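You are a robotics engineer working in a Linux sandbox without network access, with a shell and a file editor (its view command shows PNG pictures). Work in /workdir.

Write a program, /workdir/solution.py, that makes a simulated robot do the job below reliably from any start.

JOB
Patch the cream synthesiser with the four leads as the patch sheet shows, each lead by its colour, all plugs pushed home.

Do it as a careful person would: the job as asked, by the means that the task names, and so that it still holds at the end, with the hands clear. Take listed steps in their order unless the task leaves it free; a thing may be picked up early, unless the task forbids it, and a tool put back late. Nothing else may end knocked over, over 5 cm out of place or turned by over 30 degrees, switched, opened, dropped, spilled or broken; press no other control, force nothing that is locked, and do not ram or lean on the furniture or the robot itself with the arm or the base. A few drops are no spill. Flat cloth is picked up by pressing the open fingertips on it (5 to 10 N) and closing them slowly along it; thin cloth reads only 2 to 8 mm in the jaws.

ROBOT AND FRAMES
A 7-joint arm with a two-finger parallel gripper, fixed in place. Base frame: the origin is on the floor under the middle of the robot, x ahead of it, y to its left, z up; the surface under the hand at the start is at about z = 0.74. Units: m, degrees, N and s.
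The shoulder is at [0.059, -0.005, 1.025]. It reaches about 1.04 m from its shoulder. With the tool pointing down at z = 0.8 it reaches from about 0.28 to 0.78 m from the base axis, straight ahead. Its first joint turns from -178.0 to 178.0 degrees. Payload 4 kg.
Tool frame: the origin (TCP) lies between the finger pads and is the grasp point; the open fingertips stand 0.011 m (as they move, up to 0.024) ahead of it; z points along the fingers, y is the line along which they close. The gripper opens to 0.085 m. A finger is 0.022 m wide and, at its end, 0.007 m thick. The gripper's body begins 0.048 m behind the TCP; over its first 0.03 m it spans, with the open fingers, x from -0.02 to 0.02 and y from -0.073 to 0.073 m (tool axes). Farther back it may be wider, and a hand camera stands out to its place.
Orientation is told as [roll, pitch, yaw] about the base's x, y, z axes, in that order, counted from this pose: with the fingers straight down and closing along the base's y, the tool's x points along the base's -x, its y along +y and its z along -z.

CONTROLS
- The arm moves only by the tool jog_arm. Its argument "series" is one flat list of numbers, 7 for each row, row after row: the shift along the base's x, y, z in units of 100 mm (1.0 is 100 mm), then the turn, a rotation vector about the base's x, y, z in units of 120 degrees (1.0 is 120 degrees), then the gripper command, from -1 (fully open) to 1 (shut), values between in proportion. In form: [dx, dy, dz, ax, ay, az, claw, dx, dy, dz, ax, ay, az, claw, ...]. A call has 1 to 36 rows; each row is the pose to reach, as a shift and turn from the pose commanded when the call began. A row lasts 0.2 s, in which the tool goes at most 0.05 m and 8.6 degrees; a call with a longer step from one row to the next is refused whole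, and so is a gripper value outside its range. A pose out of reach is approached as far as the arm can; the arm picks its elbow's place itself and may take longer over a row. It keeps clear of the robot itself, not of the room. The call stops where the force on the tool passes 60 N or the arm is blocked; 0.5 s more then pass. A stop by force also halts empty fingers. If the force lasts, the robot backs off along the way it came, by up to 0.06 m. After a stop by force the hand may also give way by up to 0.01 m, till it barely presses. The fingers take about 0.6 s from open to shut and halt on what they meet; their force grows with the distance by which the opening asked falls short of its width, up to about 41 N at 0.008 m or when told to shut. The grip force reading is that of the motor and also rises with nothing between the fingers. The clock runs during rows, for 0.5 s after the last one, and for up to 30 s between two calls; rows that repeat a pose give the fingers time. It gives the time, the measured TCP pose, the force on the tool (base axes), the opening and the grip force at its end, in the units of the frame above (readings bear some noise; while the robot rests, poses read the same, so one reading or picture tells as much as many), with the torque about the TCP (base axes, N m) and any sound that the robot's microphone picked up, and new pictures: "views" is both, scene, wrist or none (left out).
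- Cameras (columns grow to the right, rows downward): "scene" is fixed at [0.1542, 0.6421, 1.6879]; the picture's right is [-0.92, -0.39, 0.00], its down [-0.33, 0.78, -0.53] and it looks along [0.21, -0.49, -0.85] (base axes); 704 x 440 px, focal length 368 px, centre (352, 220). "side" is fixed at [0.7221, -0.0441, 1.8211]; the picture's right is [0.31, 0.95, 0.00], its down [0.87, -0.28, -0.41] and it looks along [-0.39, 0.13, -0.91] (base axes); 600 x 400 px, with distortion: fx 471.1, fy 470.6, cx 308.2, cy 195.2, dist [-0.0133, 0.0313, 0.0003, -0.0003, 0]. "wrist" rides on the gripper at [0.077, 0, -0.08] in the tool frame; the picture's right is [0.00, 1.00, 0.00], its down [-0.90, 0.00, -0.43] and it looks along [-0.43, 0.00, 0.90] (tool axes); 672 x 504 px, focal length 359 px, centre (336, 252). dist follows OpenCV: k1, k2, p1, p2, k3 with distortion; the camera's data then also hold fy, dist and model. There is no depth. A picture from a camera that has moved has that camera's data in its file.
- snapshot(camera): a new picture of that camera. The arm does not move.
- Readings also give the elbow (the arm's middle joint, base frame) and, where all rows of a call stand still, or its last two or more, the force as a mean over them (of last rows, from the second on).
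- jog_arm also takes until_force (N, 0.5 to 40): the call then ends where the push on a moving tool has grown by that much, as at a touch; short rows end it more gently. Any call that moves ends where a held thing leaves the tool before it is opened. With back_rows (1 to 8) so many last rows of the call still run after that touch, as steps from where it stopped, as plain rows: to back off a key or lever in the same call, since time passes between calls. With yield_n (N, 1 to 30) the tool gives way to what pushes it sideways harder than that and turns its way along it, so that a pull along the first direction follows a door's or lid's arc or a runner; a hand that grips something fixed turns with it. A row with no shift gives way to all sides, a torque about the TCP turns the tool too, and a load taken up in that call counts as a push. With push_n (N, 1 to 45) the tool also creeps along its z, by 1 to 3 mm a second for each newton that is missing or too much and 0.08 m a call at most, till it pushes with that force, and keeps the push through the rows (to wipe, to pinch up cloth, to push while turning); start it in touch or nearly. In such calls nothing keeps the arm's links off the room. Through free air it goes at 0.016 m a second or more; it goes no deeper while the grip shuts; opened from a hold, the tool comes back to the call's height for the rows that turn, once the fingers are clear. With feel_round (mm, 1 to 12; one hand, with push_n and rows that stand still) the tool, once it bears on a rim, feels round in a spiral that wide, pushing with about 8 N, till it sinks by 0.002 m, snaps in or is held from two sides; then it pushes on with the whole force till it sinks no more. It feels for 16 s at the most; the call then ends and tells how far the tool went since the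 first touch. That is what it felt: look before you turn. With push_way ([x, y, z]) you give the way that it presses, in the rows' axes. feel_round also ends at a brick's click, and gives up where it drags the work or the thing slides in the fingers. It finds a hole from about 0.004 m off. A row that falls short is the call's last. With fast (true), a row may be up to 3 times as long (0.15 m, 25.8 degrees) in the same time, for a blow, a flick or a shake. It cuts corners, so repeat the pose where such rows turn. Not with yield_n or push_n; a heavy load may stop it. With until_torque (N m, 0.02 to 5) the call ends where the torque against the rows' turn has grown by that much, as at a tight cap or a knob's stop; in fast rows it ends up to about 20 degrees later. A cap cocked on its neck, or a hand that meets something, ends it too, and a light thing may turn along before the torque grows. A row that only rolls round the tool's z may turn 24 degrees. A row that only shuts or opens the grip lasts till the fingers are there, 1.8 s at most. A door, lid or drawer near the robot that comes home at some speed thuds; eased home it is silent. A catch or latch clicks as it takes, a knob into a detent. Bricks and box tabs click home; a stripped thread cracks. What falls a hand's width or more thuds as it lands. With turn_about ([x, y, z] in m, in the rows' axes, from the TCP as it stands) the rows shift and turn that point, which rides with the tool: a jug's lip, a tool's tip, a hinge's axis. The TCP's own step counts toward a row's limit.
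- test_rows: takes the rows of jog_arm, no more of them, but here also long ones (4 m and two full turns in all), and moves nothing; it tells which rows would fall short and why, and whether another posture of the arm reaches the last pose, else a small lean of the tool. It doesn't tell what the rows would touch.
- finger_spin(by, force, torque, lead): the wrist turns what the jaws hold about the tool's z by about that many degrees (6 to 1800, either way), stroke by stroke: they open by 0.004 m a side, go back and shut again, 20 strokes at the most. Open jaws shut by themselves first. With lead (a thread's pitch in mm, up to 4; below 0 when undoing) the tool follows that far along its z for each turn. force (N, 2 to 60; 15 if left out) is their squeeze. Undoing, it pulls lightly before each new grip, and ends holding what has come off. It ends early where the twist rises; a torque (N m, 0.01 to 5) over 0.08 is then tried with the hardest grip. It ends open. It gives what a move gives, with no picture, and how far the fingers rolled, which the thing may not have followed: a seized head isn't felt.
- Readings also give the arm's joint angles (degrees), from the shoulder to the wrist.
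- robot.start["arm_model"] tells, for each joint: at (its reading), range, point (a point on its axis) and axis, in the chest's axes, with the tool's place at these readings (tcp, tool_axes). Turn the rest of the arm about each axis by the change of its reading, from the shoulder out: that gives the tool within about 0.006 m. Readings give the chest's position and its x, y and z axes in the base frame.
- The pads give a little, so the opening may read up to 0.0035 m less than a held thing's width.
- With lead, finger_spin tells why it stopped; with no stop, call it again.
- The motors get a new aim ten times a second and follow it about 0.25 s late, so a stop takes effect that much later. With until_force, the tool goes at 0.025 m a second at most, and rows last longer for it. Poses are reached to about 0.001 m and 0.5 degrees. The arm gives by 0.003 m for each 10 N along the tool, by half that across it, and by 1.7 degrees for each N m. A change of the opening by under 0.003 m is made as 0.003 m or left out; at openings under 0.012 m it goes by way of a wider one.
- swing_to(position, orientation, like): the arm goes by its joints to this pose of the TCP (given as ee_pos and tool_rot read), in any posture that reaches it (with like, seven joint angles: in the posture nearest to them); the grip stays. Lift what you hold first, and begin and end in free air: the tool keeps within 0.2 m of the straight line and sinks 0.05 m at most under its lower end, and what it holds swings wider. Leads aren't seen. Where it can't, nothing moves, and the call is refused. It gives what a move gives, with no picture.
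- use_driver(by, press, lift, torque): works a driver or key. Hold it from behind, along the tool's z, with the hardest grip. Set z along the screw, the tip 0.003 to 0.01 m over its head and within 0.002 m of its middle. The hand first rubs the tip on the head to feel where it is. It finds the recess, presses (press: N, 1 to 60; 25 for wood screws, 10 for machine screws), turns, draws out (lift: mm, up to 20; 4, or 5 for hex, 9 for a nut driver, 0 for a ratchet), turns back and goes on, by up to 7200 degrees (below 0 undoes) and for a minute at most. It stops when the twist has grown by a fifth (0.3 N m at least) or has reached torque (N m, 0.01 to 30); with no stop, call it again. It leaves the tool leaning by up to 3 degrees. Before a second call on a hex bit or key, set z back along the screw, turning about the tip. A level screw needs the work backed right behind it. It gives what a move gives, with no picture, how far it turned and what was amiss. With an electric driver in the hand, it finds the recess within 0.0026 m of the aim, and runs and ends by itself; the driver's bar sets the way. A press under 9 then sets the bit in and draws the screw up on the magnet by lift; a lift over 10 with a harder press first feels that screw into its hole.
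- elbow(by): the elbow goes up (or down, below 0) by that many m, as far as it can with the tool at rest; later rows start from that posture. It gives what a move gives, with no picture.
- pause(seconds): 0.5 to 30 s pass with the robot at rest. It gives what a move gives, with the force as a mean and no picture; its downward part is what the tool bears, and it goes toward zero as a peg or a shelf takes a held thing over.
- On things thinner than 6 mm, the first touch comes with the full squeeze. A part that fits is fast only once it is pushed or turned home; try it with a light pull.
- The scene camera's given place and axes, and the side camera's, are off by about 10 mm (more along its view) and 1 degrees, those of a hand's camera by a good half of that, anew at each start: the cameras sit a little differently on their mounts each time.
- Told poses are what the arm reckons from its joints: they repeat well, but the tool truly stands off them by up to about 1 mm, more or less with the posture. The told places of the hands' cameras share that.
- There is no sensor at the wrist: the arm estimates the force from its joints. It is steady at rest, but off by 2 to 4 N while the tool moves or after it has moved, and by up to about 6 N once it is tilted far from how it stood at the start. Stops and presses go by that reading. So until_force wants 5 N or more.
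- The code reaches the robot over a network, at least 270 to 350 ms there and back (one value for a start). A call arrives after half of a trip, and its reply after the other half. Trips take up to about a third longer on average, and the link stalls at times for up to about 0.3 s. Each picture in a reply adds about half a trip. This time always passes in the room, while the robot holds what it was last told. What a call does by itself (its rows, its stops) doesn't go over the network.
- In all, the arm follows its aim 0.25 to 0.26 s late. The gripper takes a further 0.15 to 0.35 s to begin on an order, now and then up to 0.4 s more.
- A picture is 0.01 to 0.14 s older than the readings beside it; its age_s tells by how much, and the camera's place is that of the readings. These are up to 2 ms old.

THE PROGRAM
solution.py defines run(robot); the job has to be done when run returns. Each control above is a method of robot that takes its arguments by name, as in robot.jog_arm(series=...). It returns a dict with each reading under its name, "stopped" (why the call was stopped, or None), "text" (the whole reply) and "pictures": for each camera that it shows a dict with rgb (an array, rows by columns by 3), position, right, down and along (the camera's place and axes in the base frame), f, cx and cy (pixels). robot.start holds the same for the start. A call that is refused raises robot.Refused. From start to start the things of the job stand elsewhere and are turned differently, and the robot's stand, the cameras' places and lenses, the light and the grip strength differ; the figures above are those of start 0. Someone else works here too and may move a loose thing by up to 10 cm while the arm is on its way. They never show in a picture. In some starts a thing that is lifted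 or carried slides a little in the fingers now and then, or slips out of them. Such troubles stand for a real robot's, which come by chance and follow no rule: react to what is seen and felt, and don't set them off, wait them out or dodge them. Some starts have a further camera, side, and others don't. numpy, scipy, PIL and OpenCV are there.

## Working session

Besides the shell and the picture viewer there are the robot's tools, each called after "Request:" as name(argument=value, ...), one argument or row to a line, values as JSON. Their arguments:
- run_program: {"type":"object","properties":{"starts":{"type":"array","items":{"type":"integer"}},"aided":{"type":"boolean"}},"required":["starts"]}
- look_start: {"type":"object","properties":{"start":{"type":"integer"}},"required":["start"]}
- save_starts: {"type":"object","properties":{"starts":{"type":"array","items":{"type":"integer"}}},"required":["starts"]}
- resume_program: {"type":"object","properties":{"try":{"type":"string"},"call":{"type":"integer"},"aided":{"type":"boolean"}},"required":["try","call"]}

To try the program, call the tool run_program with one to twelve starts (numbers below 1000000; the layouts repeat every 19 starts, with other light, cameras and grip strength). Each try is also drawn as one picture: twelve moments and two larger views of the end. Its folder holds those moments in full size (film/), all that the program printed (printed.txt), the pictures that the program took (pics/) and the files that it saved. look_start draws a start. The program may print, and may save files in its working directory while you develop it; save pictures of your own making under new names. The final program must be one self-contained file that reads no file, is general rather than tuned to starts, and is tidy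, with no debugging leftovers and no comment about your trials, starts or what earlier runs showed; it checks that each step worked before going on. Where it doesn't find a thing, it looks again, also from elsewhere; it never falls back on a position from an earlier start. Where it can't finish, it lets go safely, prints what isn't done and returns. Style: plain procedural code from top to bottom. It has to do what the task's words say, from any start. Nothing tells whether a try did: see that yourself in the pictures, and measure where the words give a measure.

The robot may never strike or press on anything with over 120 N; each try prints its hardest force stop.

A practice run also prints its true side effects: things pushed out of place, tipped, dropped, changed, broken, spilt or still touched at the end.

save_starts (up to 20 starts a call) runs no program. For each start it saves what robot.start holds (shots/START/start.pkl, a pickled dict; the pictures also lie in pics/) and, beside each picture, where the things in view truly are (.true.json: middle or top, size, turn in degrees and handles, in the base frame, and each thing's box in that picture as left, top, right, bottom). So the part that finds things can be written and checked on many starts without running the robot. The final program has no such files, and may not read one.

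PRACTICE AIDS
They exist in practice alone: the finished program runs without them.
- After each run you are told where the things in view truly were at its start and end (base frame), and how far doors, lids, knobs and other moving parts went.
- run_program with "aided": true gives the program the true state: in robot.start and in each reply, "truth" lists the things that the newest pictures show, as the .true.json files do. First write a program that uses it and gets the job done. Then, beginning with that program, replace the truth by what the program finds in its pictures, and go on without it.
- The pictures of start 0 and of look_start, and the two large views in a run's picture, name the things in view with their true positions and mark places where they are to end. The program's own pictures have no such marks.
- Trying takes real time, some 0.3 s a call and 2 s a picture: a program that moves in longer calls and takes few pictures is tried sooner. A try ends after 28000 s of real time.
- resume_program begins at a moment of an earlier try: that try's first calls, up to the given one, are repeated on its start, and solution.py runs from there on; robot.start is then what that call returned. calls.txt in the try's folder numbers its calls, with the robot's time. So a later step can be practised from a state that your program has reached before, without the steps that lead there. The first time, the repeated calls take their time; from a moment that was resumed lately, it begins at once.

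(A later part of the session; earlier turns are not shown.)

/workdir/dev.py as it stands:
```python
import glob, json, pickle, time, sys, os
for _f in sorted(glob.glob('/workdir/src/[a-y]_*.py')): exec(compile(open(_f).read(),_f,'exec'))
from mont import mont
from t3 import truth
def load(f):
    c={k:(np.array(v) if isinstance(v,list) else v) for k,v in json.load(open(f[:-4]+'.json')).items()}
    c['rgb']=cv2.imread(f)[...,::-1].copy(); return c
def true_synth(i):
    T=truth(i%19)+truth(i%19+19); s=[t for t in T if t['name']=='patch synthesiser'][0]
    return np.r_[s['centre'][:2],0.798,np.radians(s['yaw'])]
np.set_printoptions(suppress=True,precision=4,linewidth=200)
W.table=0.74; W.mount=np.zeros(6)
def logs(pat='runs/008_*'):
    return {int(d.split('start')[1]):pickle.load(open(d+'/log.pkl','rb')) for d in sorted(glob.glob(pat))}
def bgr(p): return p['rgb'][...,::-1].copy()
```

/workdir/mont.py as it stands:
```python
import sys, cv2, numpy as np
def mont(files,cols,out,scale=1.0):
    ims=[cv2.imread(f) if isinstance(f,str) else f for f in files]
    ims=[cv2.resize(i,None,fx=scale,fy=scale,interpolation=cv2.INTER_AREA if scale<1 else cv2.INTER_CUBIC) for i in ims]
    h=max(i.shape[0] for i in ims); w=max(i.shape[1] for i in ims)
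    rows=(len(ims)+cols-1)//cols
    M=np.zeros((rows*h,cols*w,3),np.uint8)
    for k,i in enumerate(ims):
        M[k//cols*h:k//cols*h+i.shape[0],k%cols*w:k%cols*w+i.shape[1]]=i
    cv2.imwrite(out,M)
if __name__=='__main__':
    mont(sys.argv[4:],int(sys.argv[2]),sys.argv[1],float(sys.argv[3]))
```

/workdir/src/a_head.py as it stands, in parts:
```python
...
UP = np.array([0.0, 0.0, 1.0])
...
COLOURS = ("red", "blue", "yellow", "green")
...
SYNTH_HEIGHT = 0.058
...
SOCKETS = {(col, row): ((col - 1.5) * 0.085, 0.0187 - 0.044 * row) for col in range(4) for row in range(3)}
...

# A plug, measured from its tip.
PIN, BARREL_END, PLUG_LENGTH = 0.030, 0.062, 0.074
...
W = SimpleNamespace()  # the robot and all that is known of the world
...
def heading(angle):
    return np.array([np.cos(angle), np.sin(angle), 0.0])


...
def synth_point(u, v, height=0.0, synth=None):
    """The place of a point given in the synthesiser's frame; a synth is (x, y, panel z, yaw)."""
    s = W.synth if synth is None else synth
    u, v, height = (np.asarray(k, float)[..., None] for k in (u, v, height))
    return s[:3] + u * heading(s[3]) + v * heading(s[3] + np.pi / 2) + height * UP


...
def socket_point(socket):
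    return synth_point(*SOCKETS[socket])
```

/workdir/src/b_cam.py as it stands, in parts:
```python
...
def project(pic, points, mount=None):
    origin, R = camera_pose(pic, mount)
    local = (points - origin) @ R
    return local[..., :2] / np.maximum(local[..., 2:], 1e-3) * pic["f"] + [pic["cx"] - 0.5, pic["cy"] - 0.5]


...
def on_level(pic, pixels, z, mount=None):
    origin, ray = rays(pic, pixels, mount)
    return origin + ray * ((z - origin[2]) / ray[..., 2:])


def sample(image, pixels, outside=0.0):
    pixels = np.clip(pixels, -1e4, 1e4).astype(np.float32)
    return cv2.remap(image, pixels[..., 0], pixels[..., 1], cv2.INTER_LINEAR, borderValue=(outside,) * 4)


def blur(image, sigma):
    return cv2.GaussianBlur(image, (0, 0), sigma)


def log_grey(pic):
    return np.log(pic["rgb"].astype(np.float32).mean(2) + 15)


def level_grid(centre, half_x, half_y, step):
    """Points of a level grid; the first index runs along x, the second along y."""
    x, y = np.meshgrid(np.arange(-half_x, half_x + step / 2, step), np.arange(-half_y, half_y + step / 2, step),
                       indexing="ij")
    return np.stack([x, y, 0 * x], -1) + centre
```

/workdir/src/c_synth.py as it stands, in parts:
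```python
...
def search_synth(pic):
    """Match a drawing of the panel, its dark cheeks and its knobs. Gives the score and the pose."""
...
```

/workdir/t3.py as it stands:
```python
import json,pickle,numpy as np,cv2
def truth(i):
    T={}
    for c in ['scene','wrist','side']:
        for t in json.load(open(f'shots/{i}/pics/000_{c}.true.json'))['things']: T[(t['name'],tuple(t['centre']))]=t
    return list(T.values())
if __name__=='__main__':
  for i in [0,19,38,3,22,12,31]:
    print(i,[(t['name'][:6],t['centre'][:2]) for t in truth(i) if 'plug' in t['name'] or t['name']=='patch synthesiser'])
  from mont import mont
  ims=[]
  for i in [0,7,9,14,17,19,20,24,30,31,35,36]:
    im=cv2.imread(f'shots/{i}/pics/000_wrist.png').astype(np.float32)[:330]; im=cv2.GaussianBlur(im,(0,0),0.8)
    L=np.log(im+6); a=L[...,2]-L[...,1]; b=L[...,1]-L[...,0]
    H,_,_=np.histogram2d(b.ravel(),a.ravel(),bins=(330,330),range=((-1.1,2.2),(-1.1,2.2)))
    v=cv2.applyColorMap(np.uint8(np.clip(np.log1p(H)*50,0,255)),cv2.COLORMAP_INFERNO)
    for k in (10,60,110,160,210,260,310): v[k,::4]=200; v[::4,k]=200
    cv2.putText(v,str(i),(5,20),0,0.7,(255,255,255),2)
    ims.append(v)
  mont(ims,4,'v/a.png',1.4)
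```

View /workdir/v/a.png

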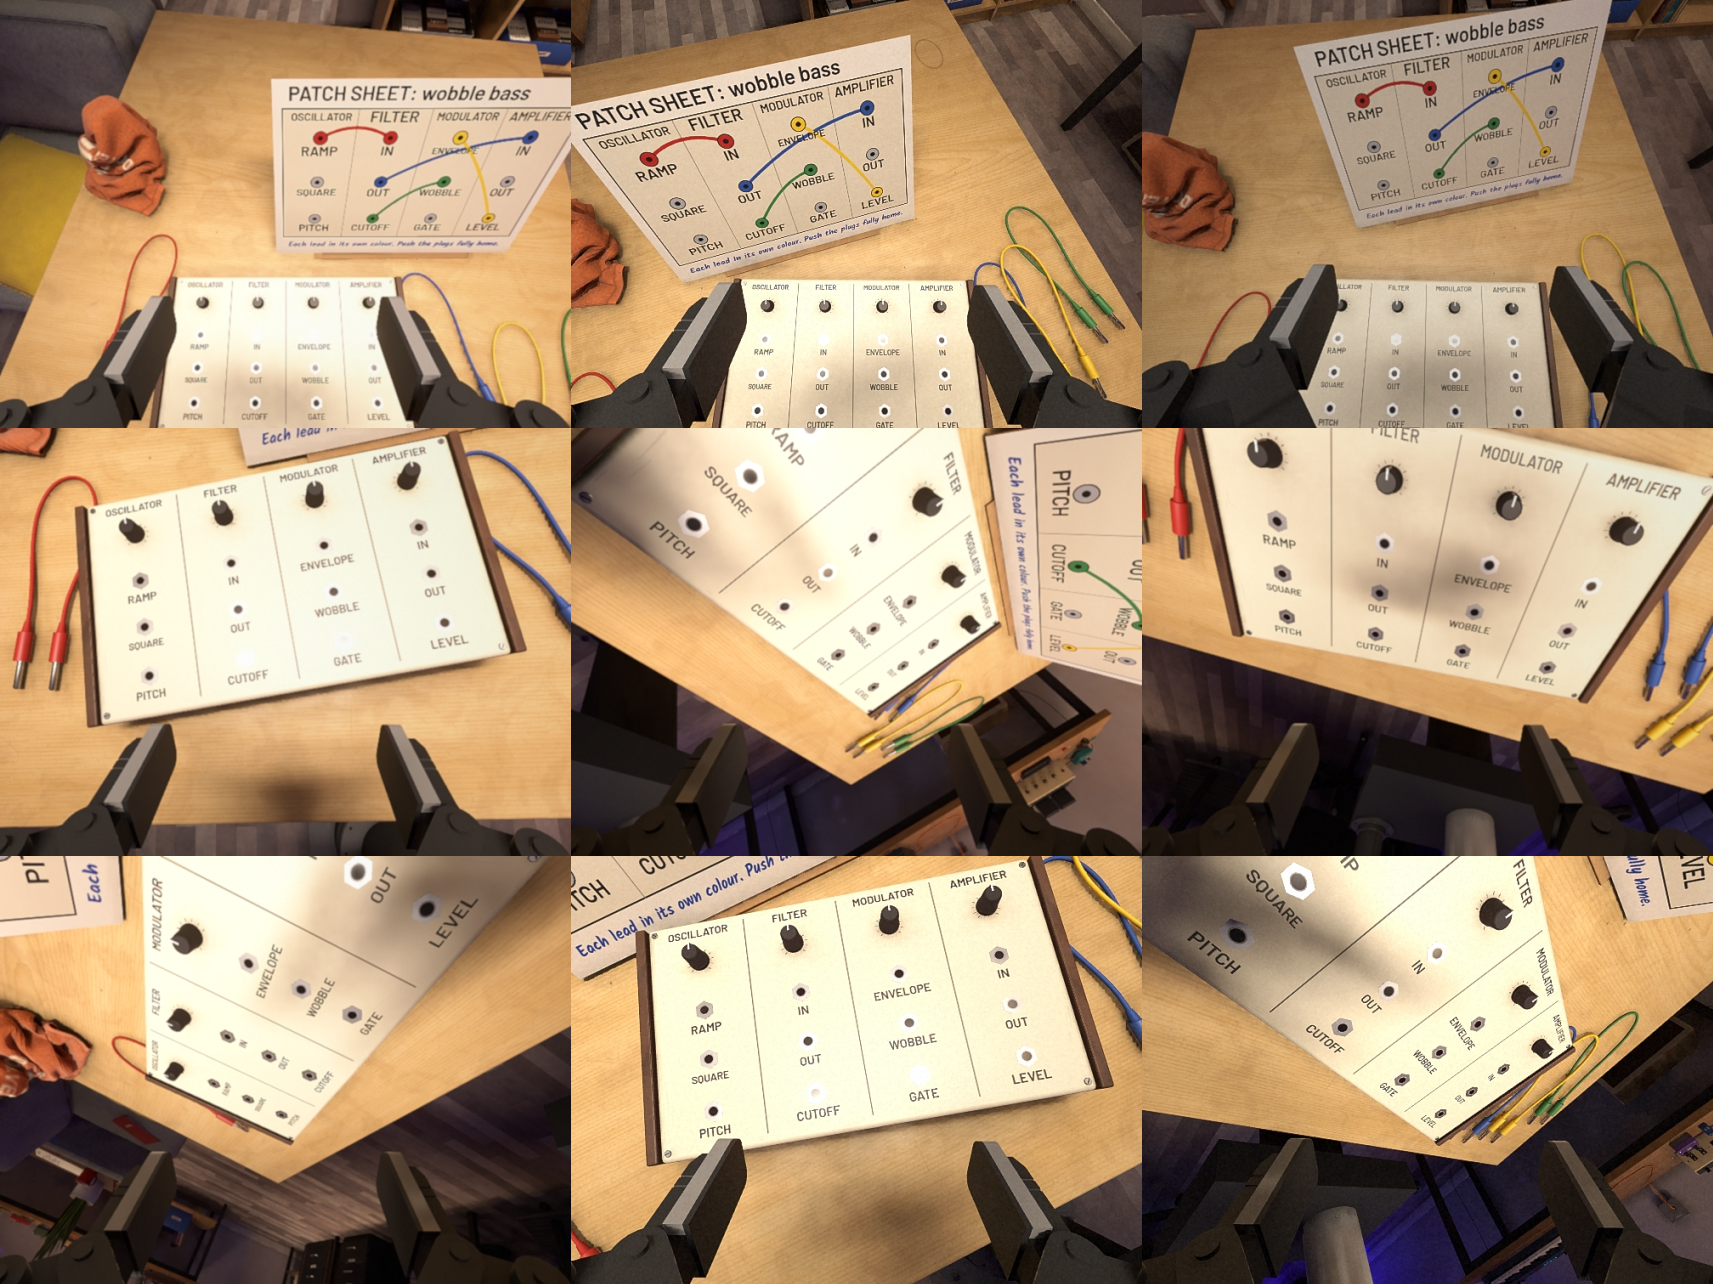

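```bash
cd /workdir && cat >> src/c_synth.py <<'EOF'


HOLE_STEP = 0.0004


def hole_response(image):
    """How much each place of a flattened picture looks like a dark hole in a lighter nut."""
    grid = level_grid(np.zeros(3), 0.0064, 0.0064, HOLE_STEP)
    r, angle = np.hypot(grid[..., 0], grid[..., 1]), np.arctan2(grid[..., 1], grid[..., 0])
    disc, ring = np.clip((0.0037 - r) / 0.0006, 0, 1), np.clip((0.001 - abs(r - 0.0048)) / 0.0004, 0, 1)
    sides = []
    for side in np.arange(6) * np.pi / 3:
        part = np.maximum(0, np.cos(angle - side)) ** 2
        kernel = ring * part / (ring * part).sum() - disc * part / (disc * part).sum()
        sides.append(cv2.filter2D(image, -1, kernel.astype(np.float32)))
    return np.min(sides, 0), np.mean(sides, 0)


def peak(response):
    """The place of the highest value, finer than the grid, or None where it lies on the border."""
    i, j = np.unravel_index(response.argmax(), response.shape)
    if not (0 < i < response.shape[0] - 1 and 0 < j < response.shape[1] - 1):
        return None
    lines = (response[i - 1:i + 2, j], response[i, j - 1:j + 2])
    return np.array([i, j]) + [(c - a) / (2 * (2 * b - a - c) + 1e-9) for a, b, c in lines]


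def find_holes(pic, shift, slack):
    """Pixels of the free sockets, if all lie within shift of their places and each within slack more."""
    grey, half, n = log_grey(pic), shift + slack + 0.0064, int(round(slack / HOLE_STEP))
    local = level_grid(np.zeros(3), half, half, HOLE_STEP)
    found = {}
    for socket in SOCKETS:
        pixels = project(pic, local + socket_point(socket))
        if socket not in W.seated and in_picture(pic, pixels[len(local) // 2, len(local) // 2], 4):
            found[socket] = hole_response(sample(grey, pixels, float(grey.max())))
    if not found:
        return {}
    total = sum(np.clip(cv2.dilate(least, np.ones((n, n))), 0, 0.4) for least, _ in found.values())
    total = blur(total, 2)[16 + n:-16 - n, 16 + n:-16 - n]
    i, j = np.array(np.unravel_index(total.argmax(), total.shape)) + 16
    holes = {}
    for socket, (least, mean) in found.items():
        window = np.s_[i:i + 2 * n + 1, j:j + 2 * n + 1]
        at = peak((mean + np.minimum(0, least - 0.5 * mean))[window])
        if at is not None and least[window][tuple(np.rint(at).astype(int))] > 0.12:
            holes[socket] = project(pic, socket_point(socket) + local[i, j] + np.r_[at * HOLE_STEP, 0])
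    return holes


def fit_synth(pics, holes, with_mount):
    """Fit the synthesiser's pose, and if asked the camera's mount, to the holes. Gives their misses."""
    def misses(x):
        return np.concatenate([
            (on_level(pic, np.array(list(seen.values())), x[2], x[4:])
             - synth_point(*np.array([SOCKETS[s] for s in seen]).T, synth=x[:4]))[:, :2]
            for pic, seen in zip(pics, holes) if seen])

    start = np.r_[W.synth, W.mount]
    free = np.arange(10) if with_mount else np.array([0, 1, 3])
    spread = np.array([0.1, 0.1, 0.003, 0.2, 0.01, 0.01, 0.015, 0.015, 0.015, 0.015])[free]

    def filled(y):
        x = start.copy()
        x[free] += y * spread
        return x

    fit = least_squares(lambda y: np.r_[misses(filled(y)).ravel() / 0.0003, y], np.zeros(len(free)), loss="soft_l1")
    x = filled(fit.x)
    W.synth, W.mount = x[:4], x[4:]
    return np.linalg.norm(misses(x), axis=1)


def calibrate(pics):
    """Measure the camera's mount and the synthesiser's pose from pictures of its holes."""
    for count, shift, slack in ((1, 0.024, 0.006), (len(pics), 0.02, 0.005), (len(pics), 0.002, 0.003)):
        holes = [find_holes(pic, shift, slack) for pic in pics[:count]]
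        if not any(holes):
            return False
        misses = fit_synth(pics, holes, True)
    W.table = W.synth[2] - SYNTH_HEIGHT
    return sum(len(seen) >= 4 for seen in holes) >= 3 and np.median(misses) < 0.0006
EOF
python3 - <<'EOF'
import re
s=open('/workdir/src/b_cam.py').read()
s=s.replace('''def sample(''','''def in_picture(pic, pixels, margin=0):
    rows, columns = pic["rgb"].shape[:2]
    return ((pixels >= margin) & (pixels < [columns - margin, rows - margin])).all(-1)


def sample(''')
open('/workdir/src/b_cam.py','w').write(s)
EOF
cat >> dev.py <<'EOF'
def setup(log):
    W.table=0.74; W.mount=np.zeros(6); W.seated={}
    W.synth=search_synth(log[0][1])[1]; pics=[e[1] for e in log if e[0]=='cal']
    return calibrate(pics),pics
EOF
cat > t4.py <<'EOF'
exec(open('dev.py').read())
L=logs()
for i,log in L.items():
    t=time.time(); ok,pics=setup(log); H=[find_holes(p,0.002,0.003) for p in pics]
    m=fit_synth(pics,H,True); e=W.synth-true_synth(i)
    print(i,ok,[len(h) for h in H],'miss',(np.percentile(m,[50,90,100])*1000).round(2),'err',(e[:3]*1000).round(1),np.degrees(e[3]).round(1),'mount',(W.mount[:3]*1000).round(1),np.degrees(W.mount[3:]).round(2),round(time.time()-t,1))
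EOF
python3 t4.py
```

```text
1 True [10, 11, 12, 11] miss [0.22 0.67 1.44] err [-0.2  0.3  0.9] -0.5 mount [  3.1  -9.9 -12.1] [ 0.44  0.22 -0.11] 1.6
16 True [10, 11, 12, 10] miss [0.22 0.54 0.69] err [1.1 0.5 0.8] 0.7 mount [-2.2 -3.2  0.8] [ 0.2   0.55 -1.32] 1.6
17 True [11, 12, 11] miss [0.16 0.31 0.37] err [-0.1 -0.8 -1. ] 0.2 mount [-5.8  0.4 -3.8] [-0.44 -0.47 -0.38] 1.3
31 True [11, 11, 12, 10] miss [0.16 0.39 0.52] err [-0.5 -0.7  1.8] -0.2 mount [-6.7  4.7  6.9] [-0.29  0.2  -0.27] 1.5
38 True [11, 12, 9] miss [0.16 0.3  0.43] err [-0.4  0.6  0.4] 0.2 mount [2.  4.8 4. ] [-0.19 -0.04  0.58] 1.3
5 True [9, 11, 12, 10] miss [0.21 0.35 0.56] err [-0.3 -0.7  1.7] 0.6 mount [-4.5  0.1 -3.3] [-0.32 -0.08 -0.05] 1.6
7 True [11, 12, 9] miss [0.15 0.31 0.37] err [ 0.8  1.5 -5.3] 0.8 mount [-0.9 -1.1  6.9] [ 0.19  0.52 -0.26] 1.4
8 True [10, 11, 12, 10] miss [0.16 0.24 0.31] err [ 0.2 -0.5  1.3] -0.3 mount [ 2.2  4.6 -7.8] [ 0.16 -0.5   0.07] 1.5
```

```bash
cd /workdir && cat > t6.py <<'EOF'
exec(open('dev.py').read())
L=logs()
def dots(pic):
    g=log_grey(pic); r=blur(g,3.0)-blur(g,1.3); 
    return r
log=L[16]; setup(log)
over,sh=log[0][1],log[1][1]
# rough pixels from the montage (scale .85)
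P=np.array([(650,160),(725,141),(798,124),(867,108),(678,204),(745,187),(811,170),(872,154),(700,240),(762,223),(821,207),(877,192)],float)
P=(P-[571,0])/0.85
def refine(pic,p):
    r=dots(pic); x,y=np.rint(p).astype(int); a=peak(r[y-4:y+5,x-4:x+5]); return np.array([x-4+a[1],y-4+a[0]])
P=np.array([refine(sh,p) for p in P])
Q={5:(166,361),6:(217,358),8:(118,397),9:(173,394),10:(219,394),11:(265,393)}
def model(x):
    c,r=np.meshgrid(np.arange(4)-1.5,np.arange(3)); c=c.ravel(); r=r.ravel()
    up=np.sin(x[4])*heading(x[3]+np.pi/2)+np.cos(x[4])*UP
    return x[:3]+c[:,None]*x[5]*heading(x[3])+((1-r)*x[6])[:,None]*up
Q={k:refine(over,(np.array(v)-[0,353])/0.7) for k,v in Q.items() if k>=8}
f=lambda x: np.r_[(project(sh,model(x))-P).ravel(),(project(over,model(x)[list(Q)])-np.array(list(Q.values()))).ravel()]
r=least_squares(f,[0.72,0.15,0.87,-1.57,0.4,0.09,0.07],loss='soft_l1'); x=r.x; print(x,np.degrees(x[3:5]),abs(r.fun).max())
up=np.sin(x[4])*heading(x[3]+np.pi/2)+np.cos(x[4])*UP
a,b=np.meshgrid(np.arange(-0.25,0.25,0.0005),np.arange(0.22,-0.18,-0.0005))
im=sample(bgr(sh),project(sh,x[:3]+a[...,None]*heading(x[3])+b[...,None]*up))
im[::100,::5]=0; im[::5,::100]=0
cv2.imwrite('v/a.png',im)
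print([ (t['name'],t['centre'],t.get('size')) for i in range(39) for t in truth(i) if 'sheet' in t['name'] or 'stand' in t['name']][:3])
EOF
python3 t6.py
```

```text
Traceback (most recent call last):
  File "/workdir/t6.py", line 19, in <module>
    Q={k:refine(over,(np.array(v)-[0,353])/0.7) for k,v in Q.items() if k>=8}
         ~~~~~~^^^^^^^^^^^^^^^^^^^^^^^^^^^^^^^^
  File "/workdir/t6.py", line 12, in refine
    r=dots(pic); x,y=np.rint(p).astype(int); a=peak(r[y-4:y+5,x-4:x+5]); return np.array([x-4+a[1],y-4+a[0]])
                                                                                              ~^^^
TypeError: 'NoneType' object is not subscriptable
```

View /workdir/v/a.png

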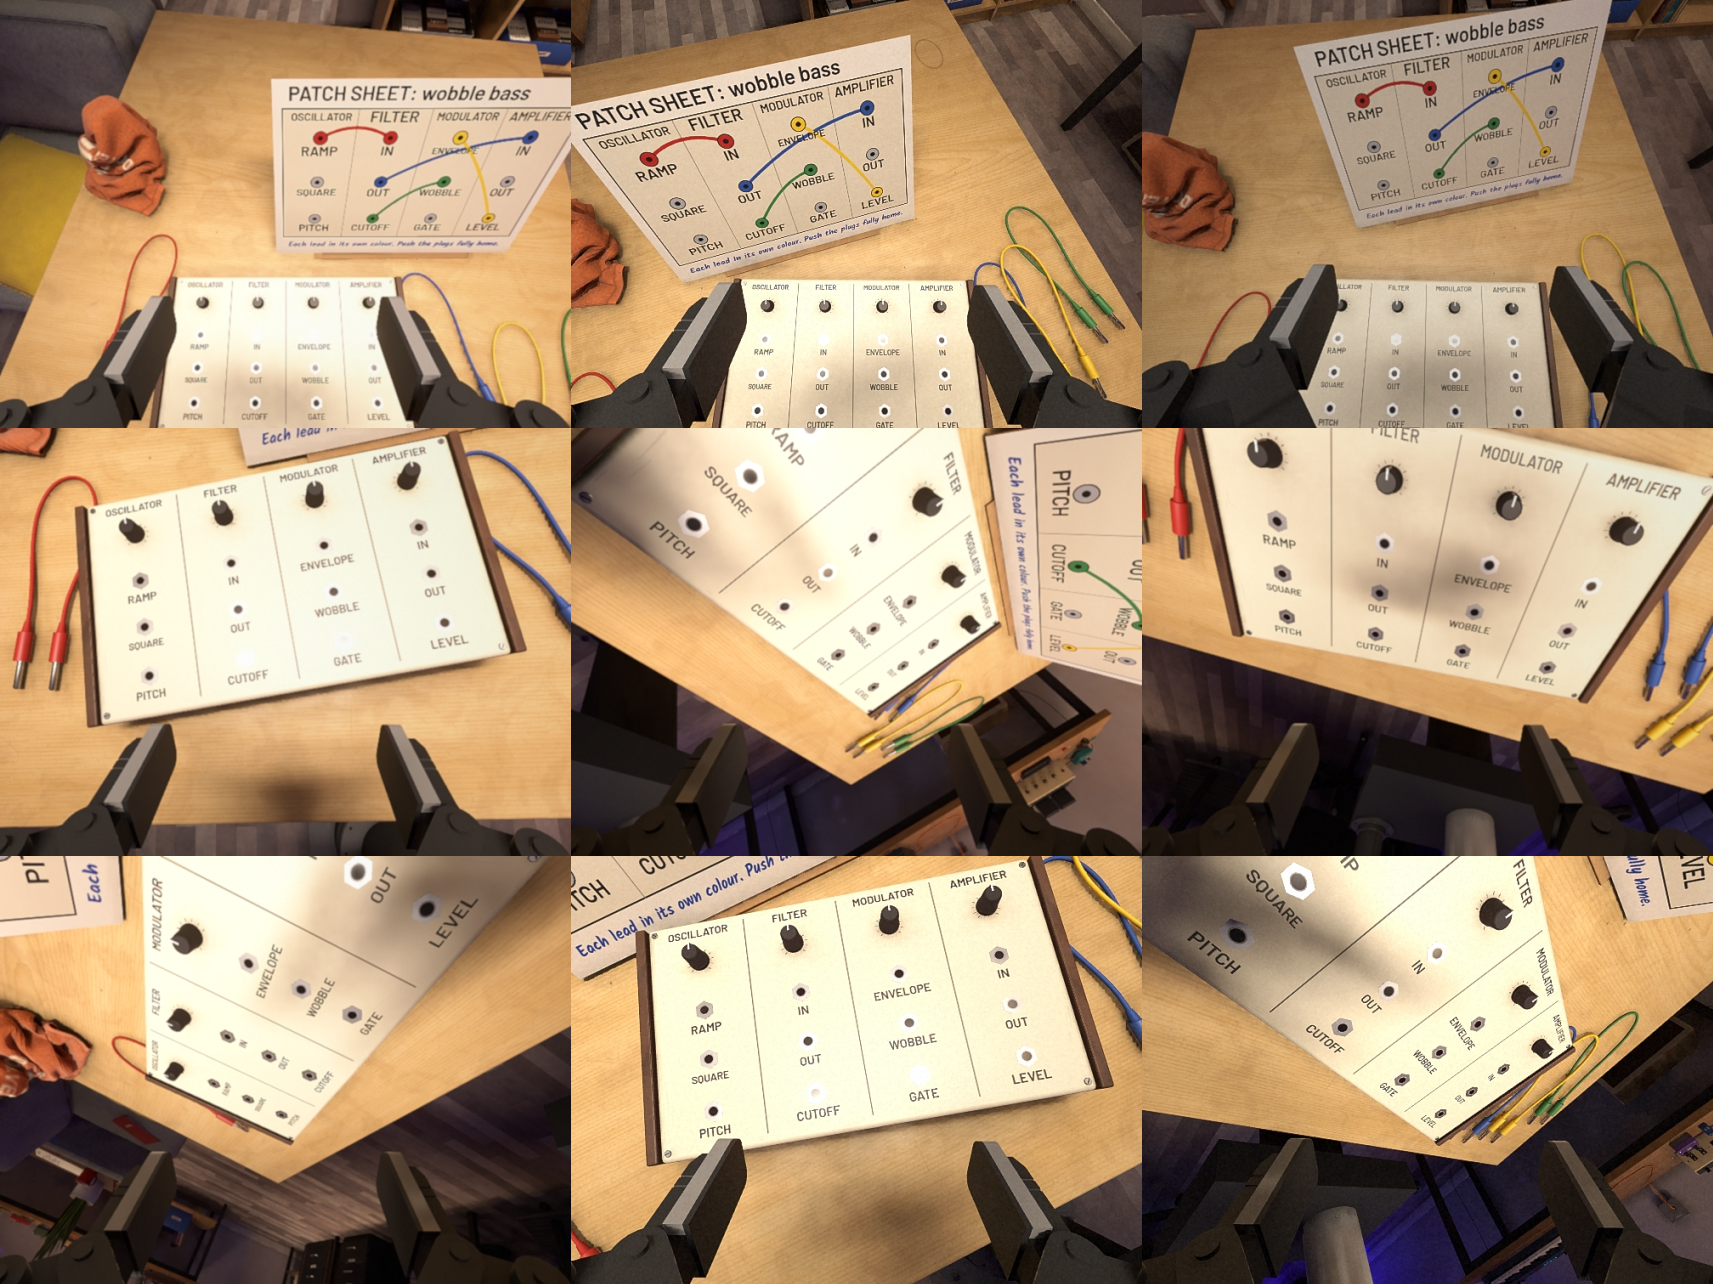

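```bash
cd /workdir && sed -i "s|^over,sh=.*|over,sh=load('runs/007_start16/pics/004_wrist.png'),log[1][1]|" t6.py && python3 t6.py
```

```text
[ 0.751   0.201   0.8935 -1.5587  0.5382  0.0926  0.0683] [-89.3092  30.8377] 12.197804365469665
[('patch sheet', [0.805, 0.072, 0.873], [0.42, 0.19, 0.266]), ('patch sheet', [0.765, 0.072, 0.873], [0.42, 0.19, 0.266]), ('patch sheet', [0.734, 0.084, 0.873], [0.42, 0.19, 0.266])]
```

```bash
cd /workdir && echo "print(r.fun.reshape(-1,2).round(1).tolist()); print([t for t in truth(16)+truth(35) if 'sheet' in t['name']]); cv2.imwrite('v/a.png',cv2.resize(im,None,fx=.8,fy=.8,interpolation=cv2.INTER_AREA))" >> t6.py && python3 t6.py
```

```text
[ 0.751   0.201   0.8935 -1.5587  0.5382  0.0926  0.0683] [-89.3092  30.8377] 12.197804365469665
[('patch sheet', [0.805, 0.072, 0.873], [0.42, 0.19, 0.266]), ('patch sheet', [0.765, 0.072, 0.873], [0.42, 0.19, 0.266]), ('patch sheet', [0.734, 0.084, 0.873], [0.42, 0.19, 0.266])]
[[0.0, 0.1], [0.3, -0.2], [0.3, -0.1], [-0.1, 0.0], [-0.5, 0.3], [-0.1, 0.1], [-0.1, 0.0], [-0.2, -0.1], [-0.7, 0.8], [-0.2, 0.5], [-0.0, 0.3], [-0.0, 0.1], [12.2, -9.2], [0.6, -0.2], [0.3, -0.0], [-0.1, -0.1]]
[]
```

View /workdir/v/a.png

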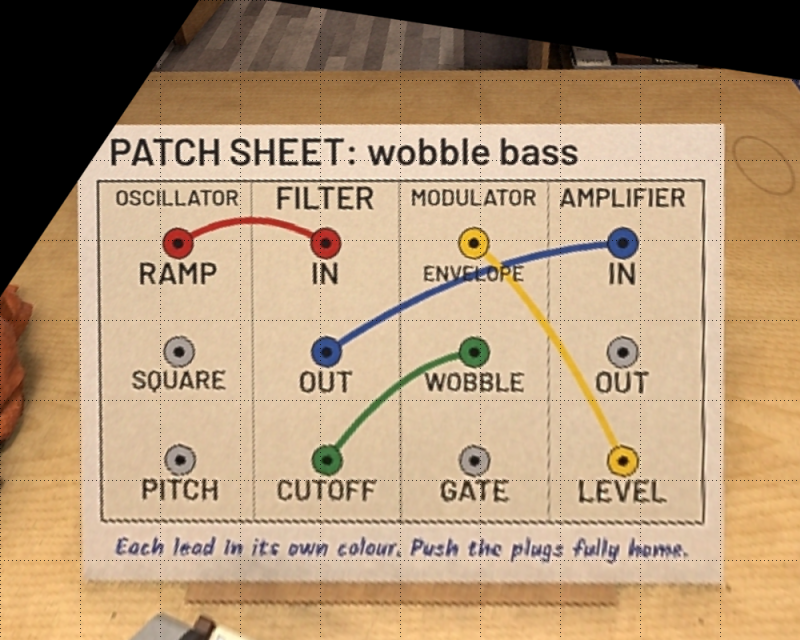

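```bash
cd /workdir && cat > src/g_sheet.py <<'EOF'


# ---------------------------------------------------------------- reading the sheet

def chroma(rgb):
    """Two logarithmic colour ratios, which shade leaves nearly unchanged."""
    level = np.log(np.asarray(rgb, np.float32) + 6)
    return level[..., :2] - level[..., 1:]


def sheet_point(pose, right, up):
    """The place of a point on the leaning sheet; its pose is (x, y, z of its middle, yaw, lean)."""
    rise = np.sin(pose[4]) * heading(pose[3] + np.pi / 2) + np.cos(pose[4]) * UP
    return pose[:3] + np.asarray(right)[..., None] * heading(pose[3]) + np.asarray(up)[..., None] * rise


def search_sheet(pic):
    """The pose at which the sheet's grid of socket symbols best covers dark dots of the picture."""
    darkest = np.log(pic["rgb"].min(2).astype(np.float32) + 15)
    paper = blur(cv2.dilate(blur(darkest, 1), np.ones((15, 15))), 4) > np.percentile(darkest, 60)
    dots = np.clip(blur(darkest, 7) - blur(darkest, 2.5), -0.1, 0.3) * paper
    step, z, lean = 0.003, W.table + SHEET_MIDDLE, SHEET_LEAN
    grid = level_grid(np.array([0.7, 0.1, z]), 0.5, 0.7, step)
    rows = [sample(dots, project(pic, grid + up * np.cos(lean) * UP)) for up in SYMBOL_UP[:3]]
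    best = (-np.inf, None)
    for yaw in np.radians(np.arange(-150, -30, 1.5)):
        offsets = sheet_point(np.array([0, 0, 0, yaw, lean]), SYMBOL_RIGHT, SYMBOL_UP)[:, :2] / step
        total = sum(np.roll(rows[k % 3], -np.rint(offset).astype(int), (0, 1)) for k, offset in enumerate(offsets))
        if total.max() > best[0]:
            best = (total.max(), np.r_[grid[np.unravel_index(total.argmax(), total.shape)], yaw, lean])

    def misfit(x):
        pixels = project(pic, sheet_point(best[1] + x * [0.05, 0.05, 0.05, 0.3, 0.3], SYMBOL_RIGHT, SYMBOL_UP))
        return x @ x - sample(dots, pixels[None]).sum()

    x = minimize(misfit, np.zeros(5), method="Nelder-Mead", options={"initial_simplex": np.eye(6, 5) * 0.05}).x
    return best[1] + x * [0.05, 0.05, 0.05, 0.3, 0.3]


def read_sheet(pic, pose):
    """The two sockets of each colour, or None unless the picture shows just such a patch."""
    around = np.arange(16) * np.pi / 8
    inks = {"red": (1.0, 0.0), "yellow": (0.15, 1.0), "green": (-0.8, 0.6), "blue": (-0.55, -0.85)}
    patch = {colour: [] for colour in COLOURS}
    for socket, right, up in zip(SOCKETS, SYMBOL_RIGHT, SYMBOL_UP):
        rings = [project(pic, sheet_point(pose, right + r * np.cos(around), up + r * np.sin(around)))
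                 for r in (0.0068, 0.016)]
        if not in_picture(pic, rings[1]).all():
            return None
        ink, paper = (np.median(chroma(sample(pic["rgb"], ring[None])[0]), 0) for ring in rings)
        if np.linalg.norm(ink - paper) > 0.3:
            patch[max(inks, key=lambda colour: (ink - paper) @ inks[colour])].append(socket)
    return patch if all(len(ends) == 2 for ends in patch.values()) else None
EOF
python3 - <<'EOF'
s=open('/workdir/src/a_head.py').read()
s=s.replace('''# A plug, measured''','''# The sheet: the height of its middle, its lean, and its socket symbols in the order of SOCKETS.
SHEET_MIDDLE, SHEET_LEAN = 0.133, np.radians(30)
SYMBOL_RIGHT = np.array([(col - 1.5) * 0.0968 for col, _ in SOCKETS])
SYMBOL_UP = np.array([(1 - row) * 0.0714 for _, row in SOCKETS])

# A plug, measured''')
open('/workdir/src/a_head.py','w').write(s)
EOF
cat > t6.py <<'EOF'
exec(open('dev.py').read())
L=logs()
for i,log in L.items():
    setup(log); t=time.time(); p=search_sheet(log[1][1]); T=[t['centre'] for t in truth(i%19)+truth(i%19+19) if 'sheet' in t['name']]
    print(i,p[:3],np.degrees(p[3:]).round(1),T[:1],read_sheet(log[1][1],p),round(time.time()-t,1)); print('    over',search_sheet(log[0][1]))
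mont([bgr(e[1])[:400] for i,c in ((5,'blue'),(16,'blue'),(17,'blue'),(7,'red'),(31,'green'),(1,'blue')) for e in L[i] if e[0]==c][:12],3,'v/a.png',0.85)
EOF
python3 t6.py
```

```text
1 [0.797  0.0694 0.8751] [-82.4  30.1] [[0.805, 0.072, 0.873]] {'red': [(0, 0), (1, 0)], 'blue': [(1, 1), (3, 0)], 'yellow': [(2, 0), (3, 2)], 'green': [(1, 2), (2, 1)]} 0.1
    over [ 0.7977  0.07    0.8735 -1.4356  0.5225]
16 [0.7635 0.2041 0.8737] [-89.9  30. ] [] {'red': [(0, 0), (1, 0)], 'blue': [(1, 1), (3, 0)], 'yellow': [(2, 0), (3, 2)], 'green': [(1, 2), (2, 1)]} 0.1
    over [ 0.7635  0.2045  0.8734 -1.5467  0.5235]
17 [0.7654 0.0316 0.8732] [-81.8  30.7] [] {'red': [(0, 0), (1, 0)], 'blue': [(1, 1), (3, 0)], 'yellow': [(2, 0), (3, 2)], 'green': [(1, 2), (2, 1)]} 0.1
    over [ 0.7641  0.032   0.8735 -1.4213  0.5299]
31 [0.7938 0.1531 0.8748] [-91.4  30. ] [] {'red': [(0, 0), (1, 0)], 'blue': [(1, 1), (3, 0)], 'yellow': [(2, 0), (3, 2)], 'green': [(1, 2), (2, 1)]} 0.1
    over [ 0.5961  0.4076  0.8733 -1.5037  0.5049]
38 [0.709  0.1727 0.8743] [-93.6  30.3] [] {'red': [(0, 0), (1, 0)], 'blue': [(1, 1), (3, 0)], 'yellow': [(2, 0), (3, 2)], 'green': [(1, 2), (2, 1)]} 0.1
    over [ 0.7076  0.1717  0.8736 -1.6399  0.5252]
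5 [0.7733 0.3163 0.8751] [-76.5  29.9] [] {'red': [(0, 0), (1, 0)], 'blue': [(1, 1), (3, 0)], 'yellow': [(2, 0), (3, 2)], 'green': [(1, 2), (2, 1)]} 0.1
    over [ 0.7728  0.318   0.8747 -1.3355  0.5238]
7 [0.7158 0.1515 0.8741] [-95.7  30.3] [] {'red': [(0, 0), (1, 0)], 'blue': [(1, 1), (3, 0)], 'yellow': [(2, 0), (3, 2)], 'green': [(1, 2), (2, 1)]} 0.1
    over [ 0.7145  0.1523  0.8702 -1.6672  0.5333]
8 [0.8717 0.2392 0.8749] [-94.6  30.2] [] {'red': [(0, 0), (1, 0)], 'blue': [(1, 1), (3, 0)], 'yellow': [(2, 0), (3, 2)], 'green': [(1, 2), (2, 1)]} 0.1
    over [ 0.4381  0.4689  0.8742 -2.5117  0.5194]
```

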